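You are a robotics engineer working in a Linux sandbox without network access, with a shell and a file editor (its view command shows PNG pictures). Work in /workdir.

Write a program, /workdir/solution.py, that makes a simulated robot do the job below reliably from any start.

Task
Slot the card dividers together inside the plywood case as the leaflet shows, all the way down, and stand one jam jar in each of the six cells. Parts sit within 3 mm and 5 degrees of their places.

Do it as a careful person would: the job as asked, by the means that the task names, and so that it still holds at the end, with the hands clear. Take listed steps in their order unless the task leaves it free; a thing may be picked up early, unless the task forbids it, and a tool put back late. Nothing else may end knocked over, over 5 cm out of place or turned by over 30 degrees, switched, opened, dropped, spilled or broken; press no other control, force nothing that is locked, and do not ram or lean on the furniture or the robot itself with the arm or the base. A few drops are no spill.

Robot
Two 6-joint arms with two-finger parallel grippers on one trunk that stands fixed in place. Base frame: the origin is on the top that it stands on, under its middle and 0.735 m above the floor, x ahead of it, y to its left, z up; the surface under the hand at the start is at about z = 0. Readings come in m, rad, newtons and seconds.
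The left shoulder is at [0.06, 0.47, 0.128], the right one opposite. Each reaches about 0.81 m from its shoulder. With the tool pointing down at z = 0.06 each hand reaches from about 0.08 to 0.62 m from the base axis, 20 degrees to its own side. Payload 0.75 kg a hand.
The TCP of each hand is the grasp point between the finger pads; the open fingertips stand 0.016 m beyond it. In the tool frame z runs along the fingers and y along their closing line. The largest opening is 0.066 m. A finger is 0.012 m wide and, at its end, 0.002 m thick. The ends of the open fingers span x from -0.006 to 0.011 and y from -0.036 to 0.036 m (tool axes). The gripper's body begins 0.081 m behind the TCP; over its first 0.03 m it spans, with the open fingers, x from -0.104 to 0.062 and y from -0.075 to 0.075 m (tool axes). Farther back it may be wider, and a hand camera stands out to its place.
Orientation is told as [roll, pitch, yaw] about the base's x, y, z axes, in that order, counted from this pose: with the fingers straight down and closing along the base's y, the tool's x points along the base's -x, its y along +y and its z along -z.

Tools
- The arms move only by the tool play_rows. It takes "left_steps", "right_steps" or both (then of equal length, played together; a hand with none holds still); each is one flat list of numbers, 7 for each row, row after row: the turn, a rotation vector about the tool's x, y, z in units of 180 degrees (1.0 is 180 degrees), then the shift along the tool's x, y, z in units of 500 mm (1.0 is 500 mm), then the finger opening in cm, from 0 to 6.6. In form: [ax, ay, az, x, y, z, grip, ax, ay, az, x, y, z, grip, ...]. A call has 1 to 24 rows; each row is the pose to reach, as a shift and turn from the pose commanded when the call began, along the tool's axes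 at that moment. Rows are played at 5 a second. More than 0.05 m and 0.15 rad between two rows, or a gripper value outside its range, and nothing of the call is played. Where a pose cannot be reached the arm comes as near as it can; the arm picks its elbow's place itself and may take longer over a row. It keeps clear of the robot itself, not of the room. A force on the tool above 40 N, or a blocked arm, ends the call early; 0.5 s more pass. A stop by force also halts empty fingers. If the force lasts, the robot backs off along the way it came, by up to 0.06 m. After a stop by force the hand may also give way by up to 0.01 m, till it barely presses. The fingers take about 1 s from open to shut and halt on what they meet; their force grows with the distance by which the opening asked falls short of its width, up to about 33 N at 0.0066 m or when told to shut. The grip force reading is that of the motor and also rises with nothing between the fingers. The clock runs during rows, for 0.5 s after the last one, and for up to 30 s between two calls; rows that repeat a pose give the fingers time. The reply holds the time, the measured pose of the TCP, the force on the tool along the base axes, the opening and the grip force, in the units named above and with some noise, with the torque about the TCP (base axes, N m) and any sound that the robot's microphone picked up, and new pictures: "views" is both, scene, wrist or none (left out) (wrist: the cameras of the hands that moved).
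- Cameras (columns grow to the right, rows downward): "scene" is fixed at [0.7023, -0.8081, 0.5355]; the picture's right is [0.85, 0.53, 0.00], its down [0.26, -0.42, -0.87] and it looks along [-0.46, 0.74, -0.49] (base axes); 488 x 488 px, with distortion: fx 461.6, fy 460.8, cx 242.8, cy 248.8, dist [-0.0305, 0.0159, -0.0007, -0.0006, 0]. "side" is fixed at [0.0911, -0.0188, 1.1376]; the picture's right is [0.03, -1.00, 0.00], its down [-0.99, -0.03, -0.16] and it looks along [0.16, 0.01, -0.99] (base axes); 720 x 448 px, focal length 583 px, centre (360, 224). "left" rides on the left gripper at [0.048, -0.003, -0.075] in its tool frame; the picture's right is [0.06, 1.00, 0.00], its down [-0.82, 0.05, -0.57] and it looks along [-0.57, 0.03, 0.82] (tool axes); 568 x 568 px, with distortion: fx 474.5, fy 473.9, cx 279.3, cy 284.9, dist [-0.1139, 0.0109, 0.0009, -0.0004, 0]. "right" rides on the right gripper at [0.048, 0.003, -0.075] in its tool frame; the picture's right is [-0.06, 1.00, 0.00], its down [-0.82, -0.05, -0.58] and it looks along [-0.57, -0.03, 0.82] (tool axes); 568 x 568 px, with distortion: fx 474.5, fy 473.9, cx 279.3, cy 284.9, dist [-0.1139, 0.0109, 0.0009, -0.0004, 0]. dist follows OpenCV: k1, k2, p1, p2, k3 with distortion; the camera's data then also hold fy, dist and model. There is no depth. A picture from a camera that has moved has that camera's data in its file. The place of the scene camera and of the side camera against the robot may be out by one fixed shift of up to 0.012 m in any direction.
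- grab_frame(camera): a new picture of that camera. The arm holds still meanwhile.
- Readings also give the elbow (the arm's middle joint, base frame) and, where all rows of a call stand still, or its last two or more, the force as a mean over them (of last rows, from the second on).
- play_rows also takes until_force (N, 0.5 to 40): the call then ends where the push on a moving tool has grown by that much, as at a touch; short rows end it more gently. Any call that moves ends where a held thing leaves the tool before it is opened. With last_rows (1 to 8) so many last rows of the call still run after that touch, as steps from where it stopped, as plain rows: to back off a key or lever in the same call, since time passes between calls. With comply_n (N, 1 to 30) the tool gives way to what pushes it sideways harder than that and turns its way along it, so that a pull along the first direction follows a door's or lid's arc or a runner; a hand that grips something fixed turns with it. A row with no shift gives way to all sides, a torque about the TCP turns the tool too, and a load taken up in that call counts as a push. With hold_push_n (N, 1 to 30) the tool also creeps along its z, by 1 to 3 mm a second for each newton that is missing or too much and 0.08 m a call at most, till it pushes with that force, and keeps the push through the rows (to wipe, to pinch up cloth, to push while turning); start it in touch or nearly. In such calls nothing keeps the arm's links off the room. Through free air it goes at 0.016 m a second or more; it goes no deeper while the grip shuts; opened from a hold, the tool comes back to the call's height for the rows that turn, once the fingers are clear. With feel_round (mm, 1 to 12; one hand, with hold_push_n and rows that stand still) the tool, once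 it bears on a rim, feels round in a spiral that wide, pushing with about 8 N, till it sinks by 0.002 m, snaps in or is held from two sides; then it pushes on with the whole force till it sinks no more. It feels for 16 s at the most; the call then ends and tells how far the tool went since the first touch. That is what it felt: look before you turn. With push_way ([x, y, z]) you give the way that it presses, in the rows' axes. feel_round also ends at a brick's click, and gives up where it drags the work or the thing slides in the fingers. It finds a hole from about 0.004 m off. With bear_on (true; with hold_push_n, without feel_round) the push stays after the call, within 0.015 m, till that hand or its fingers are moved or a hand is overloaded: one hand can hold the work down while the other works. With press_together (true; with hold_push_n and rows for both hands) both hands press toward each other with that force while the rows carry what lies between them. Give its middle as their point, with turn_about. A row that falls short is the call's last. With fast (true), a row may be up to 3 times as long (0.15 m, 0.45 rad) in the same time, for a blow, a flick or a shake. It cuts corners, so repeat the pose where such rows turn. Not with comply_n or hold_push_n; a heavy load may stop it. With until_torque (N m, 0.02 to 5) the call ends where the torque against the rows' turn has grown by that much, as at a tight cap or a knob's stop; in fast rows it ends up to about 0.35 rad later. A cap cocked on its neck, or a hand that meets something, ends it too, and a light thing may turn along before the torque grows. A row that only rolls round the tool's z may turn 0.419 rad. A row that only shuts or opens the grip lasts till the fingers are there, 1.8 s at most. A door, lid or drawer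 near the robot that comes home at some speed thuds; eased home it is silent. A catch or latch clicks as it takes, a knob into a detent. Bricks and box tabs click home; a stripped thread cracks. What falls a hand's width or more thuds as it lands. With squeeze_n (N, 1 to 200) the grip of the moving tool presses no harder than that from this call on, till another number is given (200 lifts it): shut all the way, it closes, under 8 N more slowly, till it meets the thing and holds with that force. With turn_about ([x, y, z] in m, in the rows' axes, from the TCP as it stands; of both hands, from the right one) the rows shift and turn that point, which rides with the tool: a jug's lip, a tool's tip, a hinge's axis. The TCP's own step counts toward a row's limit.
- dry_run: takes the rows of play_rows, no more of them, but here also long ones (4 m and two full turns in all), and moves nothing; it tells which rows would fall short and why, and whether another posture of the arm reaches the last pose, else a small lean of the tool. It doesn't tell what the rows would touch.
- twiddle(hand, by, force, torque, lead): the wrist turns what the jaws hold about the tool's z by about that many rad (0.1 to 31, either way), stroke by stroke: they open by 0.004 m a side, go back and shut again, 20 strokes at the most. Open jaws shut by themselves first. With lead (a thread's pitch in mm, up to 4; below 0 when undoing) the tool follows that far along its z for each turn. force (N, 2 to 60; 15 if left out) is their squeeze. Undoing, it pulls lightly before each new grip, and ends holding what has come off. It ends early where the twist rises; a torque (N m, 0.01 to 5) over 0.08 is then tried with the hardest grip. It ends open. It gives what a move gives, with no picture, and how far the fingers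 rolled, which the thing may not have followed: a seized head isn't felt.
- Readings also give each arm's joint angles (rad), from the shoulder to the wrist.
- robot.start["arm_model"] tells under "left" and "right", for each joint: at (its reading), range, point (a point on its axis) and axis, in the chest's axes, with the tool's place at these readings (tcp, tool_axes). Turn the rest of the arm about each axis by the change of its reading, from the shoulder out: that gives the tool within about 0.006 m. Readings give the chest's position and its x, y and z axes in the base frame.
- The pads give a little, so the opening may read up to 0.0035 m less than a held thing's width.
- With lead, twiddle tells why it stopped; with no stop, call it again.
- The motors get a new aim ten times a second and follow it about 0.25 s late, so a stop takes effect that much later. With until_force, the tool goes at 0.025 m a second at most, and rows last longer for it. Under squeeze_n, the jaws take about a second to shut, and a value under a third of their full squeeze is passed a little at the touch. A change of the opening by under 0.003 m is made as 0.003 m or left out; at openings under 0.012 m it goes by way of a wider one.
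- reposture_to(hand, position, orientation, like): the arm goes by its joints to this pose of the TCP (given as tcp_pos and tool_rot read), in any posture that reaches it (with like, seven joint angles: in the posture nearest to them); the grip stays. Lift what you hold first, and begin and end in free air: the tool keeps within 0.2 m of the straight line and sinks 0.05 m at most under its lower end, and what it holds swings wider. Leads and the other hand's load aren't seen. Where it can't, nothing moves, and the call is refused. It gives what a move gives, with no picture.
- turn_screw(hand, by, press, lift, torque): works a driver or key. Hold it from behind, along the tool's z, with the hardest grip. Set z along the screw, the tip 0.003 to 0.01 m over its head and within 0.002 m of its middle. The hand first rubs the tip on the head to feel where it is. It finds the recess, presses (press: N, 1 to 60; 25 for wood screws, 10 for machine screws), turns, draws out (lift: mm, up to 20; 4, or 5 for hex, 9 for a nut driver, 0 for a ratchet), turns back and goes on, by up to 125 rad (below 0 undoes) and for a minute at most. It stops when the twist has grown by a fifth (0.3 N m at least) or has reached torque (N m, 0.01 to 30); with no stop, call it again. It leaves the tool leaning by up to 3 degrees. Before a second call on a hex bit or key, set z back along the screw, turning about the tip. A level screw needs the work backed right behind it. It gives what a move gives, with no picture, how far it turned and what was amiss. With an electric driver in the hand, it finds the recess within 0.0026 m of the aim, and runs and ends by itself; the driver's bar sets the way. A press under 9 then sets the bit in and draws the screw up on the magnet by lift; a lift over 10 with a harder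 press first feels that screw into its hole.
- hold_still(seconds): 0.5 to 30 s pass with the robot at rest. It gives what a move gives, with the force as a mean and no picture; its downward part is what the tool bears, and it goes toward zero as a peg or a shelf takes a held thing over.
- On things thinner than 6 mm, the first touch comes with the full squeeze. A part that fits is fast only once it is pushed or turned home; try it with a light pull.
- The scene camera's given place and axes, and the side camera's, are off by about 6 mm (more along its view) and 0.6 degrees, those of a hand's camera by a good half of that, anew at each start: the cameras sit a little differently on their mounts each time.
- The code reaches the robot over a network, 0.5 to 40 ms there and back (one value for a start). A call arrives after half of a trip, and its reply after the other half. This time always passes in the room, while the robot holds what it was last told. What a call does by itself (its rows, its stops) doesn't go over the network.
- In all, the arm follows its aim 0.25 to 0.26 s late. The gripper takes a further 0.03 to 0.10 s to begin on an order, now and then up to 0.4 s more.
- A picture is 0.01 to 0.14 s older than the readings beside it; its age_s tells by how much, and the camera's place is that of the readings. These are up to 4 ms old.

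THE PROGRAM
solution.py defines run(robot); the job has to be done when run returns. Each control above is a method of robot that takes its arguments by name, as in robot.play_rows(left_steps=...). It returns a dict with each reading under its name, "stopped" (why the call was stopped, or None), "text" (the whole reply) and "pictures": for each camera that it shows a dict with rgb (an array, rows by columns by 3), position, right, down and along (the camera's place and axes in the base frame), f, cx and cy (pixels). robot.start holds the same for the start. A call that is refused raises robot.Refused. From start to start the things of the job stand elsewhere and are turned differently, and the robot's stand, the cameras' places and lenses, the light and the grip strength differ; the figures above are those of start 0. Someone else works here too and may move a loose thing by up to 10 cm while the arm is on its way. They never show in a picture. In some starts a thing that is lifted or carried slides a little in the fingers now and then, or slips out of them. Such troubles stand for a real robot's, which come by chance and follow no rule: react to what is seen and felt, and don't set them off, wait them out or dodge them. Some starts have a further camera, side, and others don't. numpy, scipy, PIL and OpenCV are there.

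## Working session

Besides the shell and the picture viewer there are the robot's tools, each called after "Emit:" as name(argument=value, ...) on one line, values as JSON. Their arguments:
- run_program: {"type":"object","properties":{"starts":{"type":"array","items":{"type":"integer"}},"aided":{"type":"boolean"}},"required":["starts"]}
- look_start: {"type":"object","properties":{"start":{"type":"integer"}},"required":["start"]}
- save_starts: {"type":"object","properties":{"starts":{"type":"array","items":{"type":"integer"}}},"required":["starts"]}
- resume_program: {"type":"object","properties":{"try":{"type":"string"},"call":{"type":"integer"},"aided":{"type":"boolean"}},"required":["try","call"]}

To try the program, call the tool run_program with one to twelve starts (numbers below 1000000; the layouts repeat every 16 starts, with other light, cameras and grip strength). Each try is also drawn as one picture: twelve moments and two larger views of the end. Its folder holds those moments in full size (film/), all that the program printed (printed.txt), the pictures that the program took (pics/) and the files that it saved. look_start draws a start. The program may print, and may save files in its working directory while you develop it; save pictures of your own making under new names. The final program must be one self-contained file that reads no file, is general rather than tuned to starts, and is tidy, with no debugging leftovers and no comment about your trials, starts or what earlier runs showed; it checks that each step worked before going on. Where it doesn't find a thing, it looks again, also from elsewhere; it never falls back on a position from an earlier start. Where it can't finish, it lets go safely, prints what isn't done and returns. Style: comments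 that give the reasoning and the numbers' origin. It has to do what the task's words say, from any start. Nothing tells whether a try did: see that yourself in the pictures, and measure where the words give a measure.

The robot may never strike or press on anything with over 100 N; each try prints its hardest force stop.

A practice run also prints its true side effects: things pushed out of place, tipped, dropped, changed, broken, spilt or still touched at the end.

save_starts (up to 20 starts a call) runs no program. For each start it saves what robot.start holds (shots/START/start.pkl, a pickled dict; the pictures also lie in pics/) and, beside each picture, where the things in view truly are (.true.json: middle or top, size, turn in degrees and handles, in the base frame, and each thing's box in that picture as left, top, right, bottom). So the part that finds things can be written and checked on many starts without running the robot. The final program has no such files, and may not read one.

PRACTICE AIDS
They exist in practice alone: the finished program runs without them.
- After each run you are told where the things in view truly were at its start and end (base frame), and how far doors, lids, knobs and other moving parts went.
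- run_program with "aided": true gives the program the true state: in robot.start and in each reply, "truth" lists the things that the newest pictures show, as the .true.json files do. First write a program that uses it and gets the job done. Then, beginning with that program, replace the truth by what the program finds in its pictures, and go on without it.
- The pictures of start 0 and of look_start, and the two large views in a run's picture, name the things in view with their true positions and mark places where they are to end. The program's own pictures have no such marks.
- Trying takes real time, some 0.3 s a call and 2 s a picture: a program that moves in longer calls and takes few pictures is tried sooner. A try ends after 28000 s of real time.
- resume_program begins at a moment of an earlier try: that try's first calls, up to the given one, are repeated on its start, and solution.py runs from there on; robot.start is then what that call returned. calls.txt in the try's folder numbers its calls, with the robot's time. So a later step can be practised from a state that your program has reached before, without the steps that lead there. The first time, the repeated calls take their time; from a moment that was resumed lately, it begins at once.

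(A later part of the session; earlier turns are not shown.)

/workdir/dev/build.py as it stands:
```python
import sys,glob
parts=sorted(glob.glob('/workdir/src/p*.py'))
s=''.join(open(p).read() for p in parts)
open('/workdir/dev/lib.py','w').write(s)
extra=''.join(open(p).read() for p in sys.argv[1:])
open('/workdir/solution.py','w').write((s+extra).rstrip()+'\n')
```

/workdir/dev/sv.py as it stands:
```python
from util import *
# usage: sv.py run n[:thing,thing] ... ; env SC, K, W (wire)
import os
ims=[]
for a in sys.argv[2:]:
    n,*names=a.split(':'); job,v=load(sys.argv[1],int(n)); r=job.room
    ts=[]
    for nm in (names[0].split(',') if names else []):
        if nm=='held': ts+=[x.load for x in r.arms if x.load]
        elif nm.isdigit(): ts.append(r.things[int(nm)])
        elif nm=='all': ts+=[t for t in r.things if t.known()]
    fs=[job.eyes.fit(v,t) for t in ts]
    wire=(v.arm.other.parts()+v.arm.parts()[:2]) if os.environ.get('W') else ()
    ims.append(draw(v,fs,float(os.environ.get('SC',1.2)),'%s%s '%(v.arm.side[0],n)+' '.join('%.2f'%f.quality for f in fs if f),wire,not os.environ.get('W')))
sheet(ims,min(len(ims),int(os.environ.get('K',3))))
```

```bash
cd /workdir; head -c 900 shots/0/pics/000_side.true.json; echo; cat dev/summ.py; python3 dev/summ.py 2>&1 | cut -c1-250 | head -90
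```

```text
{"time_s": 0.0, "things": [{"name": "plywood jar case", "centre": [0.387, -0.048, 0.05], "size": [0.248, 0.186, 0.099], "yaw": -105.0, "tilt": 0, "foot_top_z": [0.0, 0.099], "box": [305, 92, 460, 229]}, {"name": "long divider", "centre": [0.235, 0.231, 0.041], "size": [0.228, 0.003, 0.066], "yaw": -2.0, "tilt": 0, "foot_top_z": [0.008, 0.074], "box": [224, 180, 245, 296]}, {"name": "long divider", "centre": [0.233, 0.195, 0.041], "size": [0.228, 0.003, 0.066], "yaw": -2.0, "tilt": 0, "foot_top_z": [0.008, 0.074], "box": [244, 177, 263, 298]}, {"name": "long divider", "centre": [0.232, 0.159, 0.041], "size": [0.228, 0.003, 0.066], "yaw": -2.0, "tilt": 0, "foot_top_z": [0.008, 0.074], "box": [263, 178, 281, 299]}, {"name": "cross divider", "centre": [0.265, 0.425, 0.041], "size": [0.164, 0.003, 0.066], "yaw": -3.0, "tilt": 0, "foot_top_z": [0.008, 0.074], "box": [131, 173, 148, 198]}, {"na
import pickle, json, glob, numpy as np, cv2
for s in range(16):
    d=pickle.load(open(f'shots/{s}/start.pkl','rb'))
    th={}
    for f in glob.glob(f'shots/{s}/pics/*.true.json'):
        for t in json.load(open(f))['things']:
            th[(t['name'],tuple(t['centre']))]=t
    print('== start',s, list(d['pictures']), d['left_tcp_pos'], d['right_tcp_pos'], d['chest position'], d['arm_model']['left']['point'][0], d['arm_model']['right']['point'][0])
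    print('   scene', d['pictures']['scene']['position'], d['pictures']['scene']['along'], d['pictures']['scene']['f'], 'side', d['pictures'].get('side',{}).get('position'), 'hand f', d['pictures']['left']['f'], d['pictures']['left']['rgb'].shape)
    for k in sorted(th):
        t=th[k]; print('   ',t['name'],t['centre'],t['size'],t['yaw'])
ims=[];ims2=[]
for s in range(16):
    d=pickle.load(open(f'shots/{s}/start.pkl','rb'))
    ims.append(cv2.resize(d['pictures']['scene']['rgb'],(488,488)))
    if 'side' in d['pictures']:
        im=cv2.resize(d['pictures']['side']['rgb'],(720,448)).copy(); cv2.putText(im,str(s),(5,25),0,1,(255,0,0),2); ims2.append(im)
g=np.vstack([np.hstack(ims[i*4:i*4+4]) for i in range(4)])
cv2.imwrite('dev/scenes.png',g[...,::-1])
while len(ims2)%3: ims2.append(ims2[0]*0)
g=np.vstack([np.hstack(ims2[i*3:i*3+3]) for i in range(len(ims2)//3)])
cv2.imwrite('dev/sides.png',g[...,::-1])
== start 0 ['scene', 'right', 'left', 'side'] [0.3374, 0.1018, 0.2388] [0.3085, -0.1713, 0.2398] [-0.0, -0.0001, 0.1279] [0.06, 0.47, -0.048] [0.06, -0.47, -0.048]
   scene [ 0.7023 -0.8081  0.5355] [-0.4649  0.7368 -0.4909] 461.6 side [ 0.0911 -0.0188  1.1376] hand f 474.5 (568, 568, 3)
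    cross divider [0.259, 0.317, 0.041] [0.164, 0.003, 0.066] -3.0
    cross divider [0.261, 0.353, 0.041] [0.164, 0.003, 0.066] -3.0
    cross divider [0.263, 0.389, 0.041] [0.164, 0.003, 0.066] -3.0
    cross divider [0.265, 0.425, 0.041] [0.164, 0.003, 0.066] -3.0
    leaflet [0.636, 0.061, 0.133] [0.42, 0.193, 0.265] -89.0
    long divider [0.232, 0.159, 0.041] [0.228, 0.003, 0.066] -2.0
    long divider [0.233, 0.195, 0.041] [0.228, 0.003, 0.066] -2.0
    long divider [0.235, 0.231, 0.041] [0.228, 0.003, 0.066] -2.0
    narrow divider stand [0.233, 0.195, 0.012] [0.116, 0.11, 0.024] -92.0
    plum jam jar [0.097, -0.261, 0.044] [0.054, 0.053, 0.088] 48.0
    plum jam jar [0.178, -0.004, 0.044] [0.054, 0.053, 0.088] 110.0
    plum jam jar [0.222, -0.291, 0.044] [0.054, 0.053, 0.088] -157.0
    plum jam jar [0.353, -0.319, 0.044] [0.054, 0.053, 0.088] -42.0
    plum jam jar [0.432, -0.455, 0.044] [0.054, 0.053, 0.088] 107.0
    plum jam jar [0.546, -0.278, 0.044] [0.054, 0.053, 0.088] 41.0
    plywood jar case [0.387, -0.048, 0.05] [0.248, 0.186, 0.099] -105.0
== start 1 ['scene', 'right', 'left', 'side'] [0.32, 0.1479, 0.2401] [0.3318, -0.1196, 0.2402] [-0.0001, 0.0, 0.1281] [0.06, 0.47, -0.048] [0.06, -0.47, -0.048]
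   scene [-0.3983 -0.5825  0.4547] [ 0.8134  0.4998 -0.2976] 447.4 side [0.1421 0.0333 1.1196] hand f 474.5 (568, 568, 3)
    cross divider [0.38, 0.405, 0.041] [0.164, 0.003, 0.066] 2.0
    cross divider [0.382, 0.369, 0.041] [0.164, 0.003, 0.066] 2.0
    cross divider [0.383, 0.333, 0.041] [0.164, 0.003, 0.066] 2.0
    cross divider [0.384, 0.297, 0.041] [0.164, 0.003, 0.066] 2.0
    long divider [0.387, 0.14, 0.041] [0.228, 0.003, 0.066] -3.0
    long divider [0.389, 0.176, 0.041] [0.228, 0.003, 0.066] -3.0
    long divider [0.391, 0.212, 0.041] [0.228, 0.003, 0.066] -3.0
    narrow divider stand [0.389, 0.176, 0.012] [0.116, 0.11, 0.024] -93.0
    plum jam jar [0.191, 0.009, 0.044] [0.054, 0.053, 0.088] 128.0
    plum jam jar [0.224, -0.406, 0.044] [0.054, 0.053, 0.088] 86.0
    plum jam jar [0.262, -0.266, 0.044] [0.054, 0.053, 0.088] 32.0
    plum jam jar [0.263, -0.161, 0.044] [0.054, 0.053, 0.088] 32.0
    plum jam jar [0.322, -0.463, 0.044] [0.054, 0.053, 0.088] -147.0
    plum jam jar [0.41, -0.225, 0.044] [0.054, 0.053, 0.088] -159.0
    plywood jar case [0.383, -0.005, 0.05] [0.248, 0.186, 0.099] -4.0
    wide divider stand [0.382, 0.351, 0.012] [0.152, 0.1, 0.024] -88.0
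== start 2 ['scene', 'right', 'left', 'side'] [0.3492, 0.2285, 0.2409] [0.335, -0.1102, 0.2402] [0.0, 0.0002, 0.1279] [0.06, 0.47, -0.048] [0.06, -0.47, -0.048]
   scene [ 0.7408 -0.6672  0.5905] [-0.4842  0.6763 -0.5551] 518.4 side [ 0.0803 -0.1474  1.1249] hand f 474.5 (568, 568, 3)
    cross divider [0.319, 0.346, 0.041] [0.164, 0.003, 0.066] -38.0
    cross divider [0.341, 0.375, 0.041] [0.164, 0.003, 0.066] -38.0
    cross divider [0.363, 0.403, 0.041] [0.164, 0.003, 0.066] -38.0
    cross divider [0.386, 0.432, 0.041] [0.164, 0.003, 0.066] -38.0
    long divider [0.272, 0.127, 0.041] [0.228, 0.003, 0.066] -1.0
    long divider [0.273, 0.163, 0.041] [0.228, 0.003, 0.066] -1.0
    long divider [0.274, 0.199, 0.041] [0.228, 0.003, 0.066] -1.0
    narrow divider stand [0.273, 0.163, 0.012] [0.116, 0.11, 0.024] -91.0
    plum jam jar [0.057, -0.115, 0.044] [0.054, 0.053, 0.088] -103.0
    plum jam jar [0.171, -0.05, 0.044] [0.054, 0.053, 0.088] 152.0
    plum jam jar [0.251, -0.406, 0.044] [0.054, 0.053, 0.088] 80.0
    plum jam jar [0.288, -0.281, 0.044] [0.054, 0.053, 0.088] 38.0
    plum jam jar [0.394, -0.388, 0.044] [0.054, 0.053, 0.088] -30.0
    plum jam jar [0.437, -0.245, 0.044] [0.054, 0.053, 0.088] -4.0
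    plywood jar case [0.372, -0.056, 0.05] [0.248, 0.186, 0.099] -169.0
    wide divider stand [0.352, 0.389, 0.012] [0.152, 0.1, 0.024] -128.0
== start 3 ['scene', 'right', 'left', 'side'] [0.2671, 0.3225, 0.362] [0.3954, -0.4702, 0.2033] [-0.0002, -0.0001, 0.128] [0.06, 0.47, -0.048] [0.06, -0.47, -0.048]
   scene [-0.2952 -0.7519  0.5652] [ 0.6004  0.6818 -0.4178] 432.8 side [-0.1821  0.0082  1.1504] hand f 474.5 (568, 568, 3)
    cross divider [0.306, 0.586, 0.041] [0.164, 0.003, 0.066] 5.0
    cross divider [0.309, 0.551, 0.041] [0.164, 0.003, 0.066] 5.0
    cross divider [0.312, 0.515, 0.041] [0.164, 0.003, 0.066] 5.0
    cross divider [0.315, 0.479, 0.041] [0.164, 0.003, 0.066] 5.0
    long divider [0.267, 0.283, 0.041] [0.228, 0.003, 0.066] -27.0
    long divider [0.283, 0.315, 0.041] [0.228, 0.003, 0.066] -27.0
    long divider [0.299, 0.347, 0.041] [0.228, 0.003, 0.066] -27.0
    masking tape roll [0.7, -0.42, 0.012] [0.1, 0.1, 0.024] -65.0
    narrow divider stand [0.283, 0.315, 0.012] [0.116, 0.11, 0.024] -117.0
    plum jam jar [0.105, -0.234, 0.044] [0.054, 0.053, 0.088] -156.0
    plum jam jar [0.167, -0.09, 0.044] [0.054, 0.053, 0.088] -28.0
    plum jam jar [0.284, -0.193, 0.044] [0.054, 0.053, 0.088] 158.0
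    plum jam jar [0.356, -0.086, 0.044] [0.054, 0.053, 0.088] -129.0
    plum jam jar [0.37, -0.329, 0.044] [0.054, 0.053, 0.088] 176.0
    plum jam jar [0.429, 0.142, 0.044] [0.054, 0.053, 0.088] -103.0
    plywood jar case [0.232, 0.098, 0.05] [0.248, 0.186, 0.099] 12.0
== start 4 ['scene', 'right', 'left', 'side'] [0.2891, 0.0073, 0.2384] [0.3813, -0.3765, 0.2766] [0.0001, 0.0001, 0.128] [0.06, 0.47, -0.048] [0.06, -0.47, -0.048]
   scene [-0.2421 -0.7657  0.55  ] [ 0.5312  0.7249 -0.4386] 396.1 side [-0.0329 -0.1313  1.0897] hand f 474.5 (568, 568, 3)
    cross divider [0.171, 0.361, 0.041] [0.164, 0.003, 0.066] 20.0
    cross divider [0.183, 0.327, 0.041] [0.164, 0.003, 0.066] 20.0
    cross divider [0.195, 0.293, 0.041] [0.164, 0.003, 0.066] 20.0
    cross divider [0.207, 0.259, 0.041] [0.164, 0.003, 0.066] 20.0
    leaflet [0.618, -0.13, 0.133] [0.42, 0.193, 0.265] -89.0
    long divider [0.287, 0.105, 0.041] [0.228, 0.003, 0.066] -7.0
    long divider [0.292, 0.141, 0.041] [0.228, 0.003, 0.066] -7.0
    long divider [0.297, 0.177, 0.041] [0.228, 0.003, 0.066] -7.0
    narrow divider stand [0.292, 0.141, 0.012] [0.116, 0.11, 0.024] -97.0
    plum jam jar [0.003, -0.177, 0.044] [0.054, 0.053, 0.088] 39.0
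    plum jam jar [0.097, -0.204, 0.044] [0.054, 0.053, 0.088] 67.0
    plum jam jar [0.227, -0.364, 0.044] [0.054, 0.053, 0.088] -47.0
    plum jam jar [0.353, -0.46, 0.044] [0.054, 0.053, 0.088] -129.0
    plum jam jar [0.389, -0.26, 0.044] [0.054, 0.053, 0.088] -178.0
    plum jam jar [0.438, -0.346, 0.044] [0.054, 0.053, 0.088] 43.0
    plywood jar case [0.312, -0.07, 0.05] [0.248, 0.186, 0.099] -94.0
```

```bash
cd /workdir; python3 dev/build.py; cd dev; SC=1.4 K=2 python3 sv.py 006_start3 26:0,held 27:0,held
```

```text
(no output)
```

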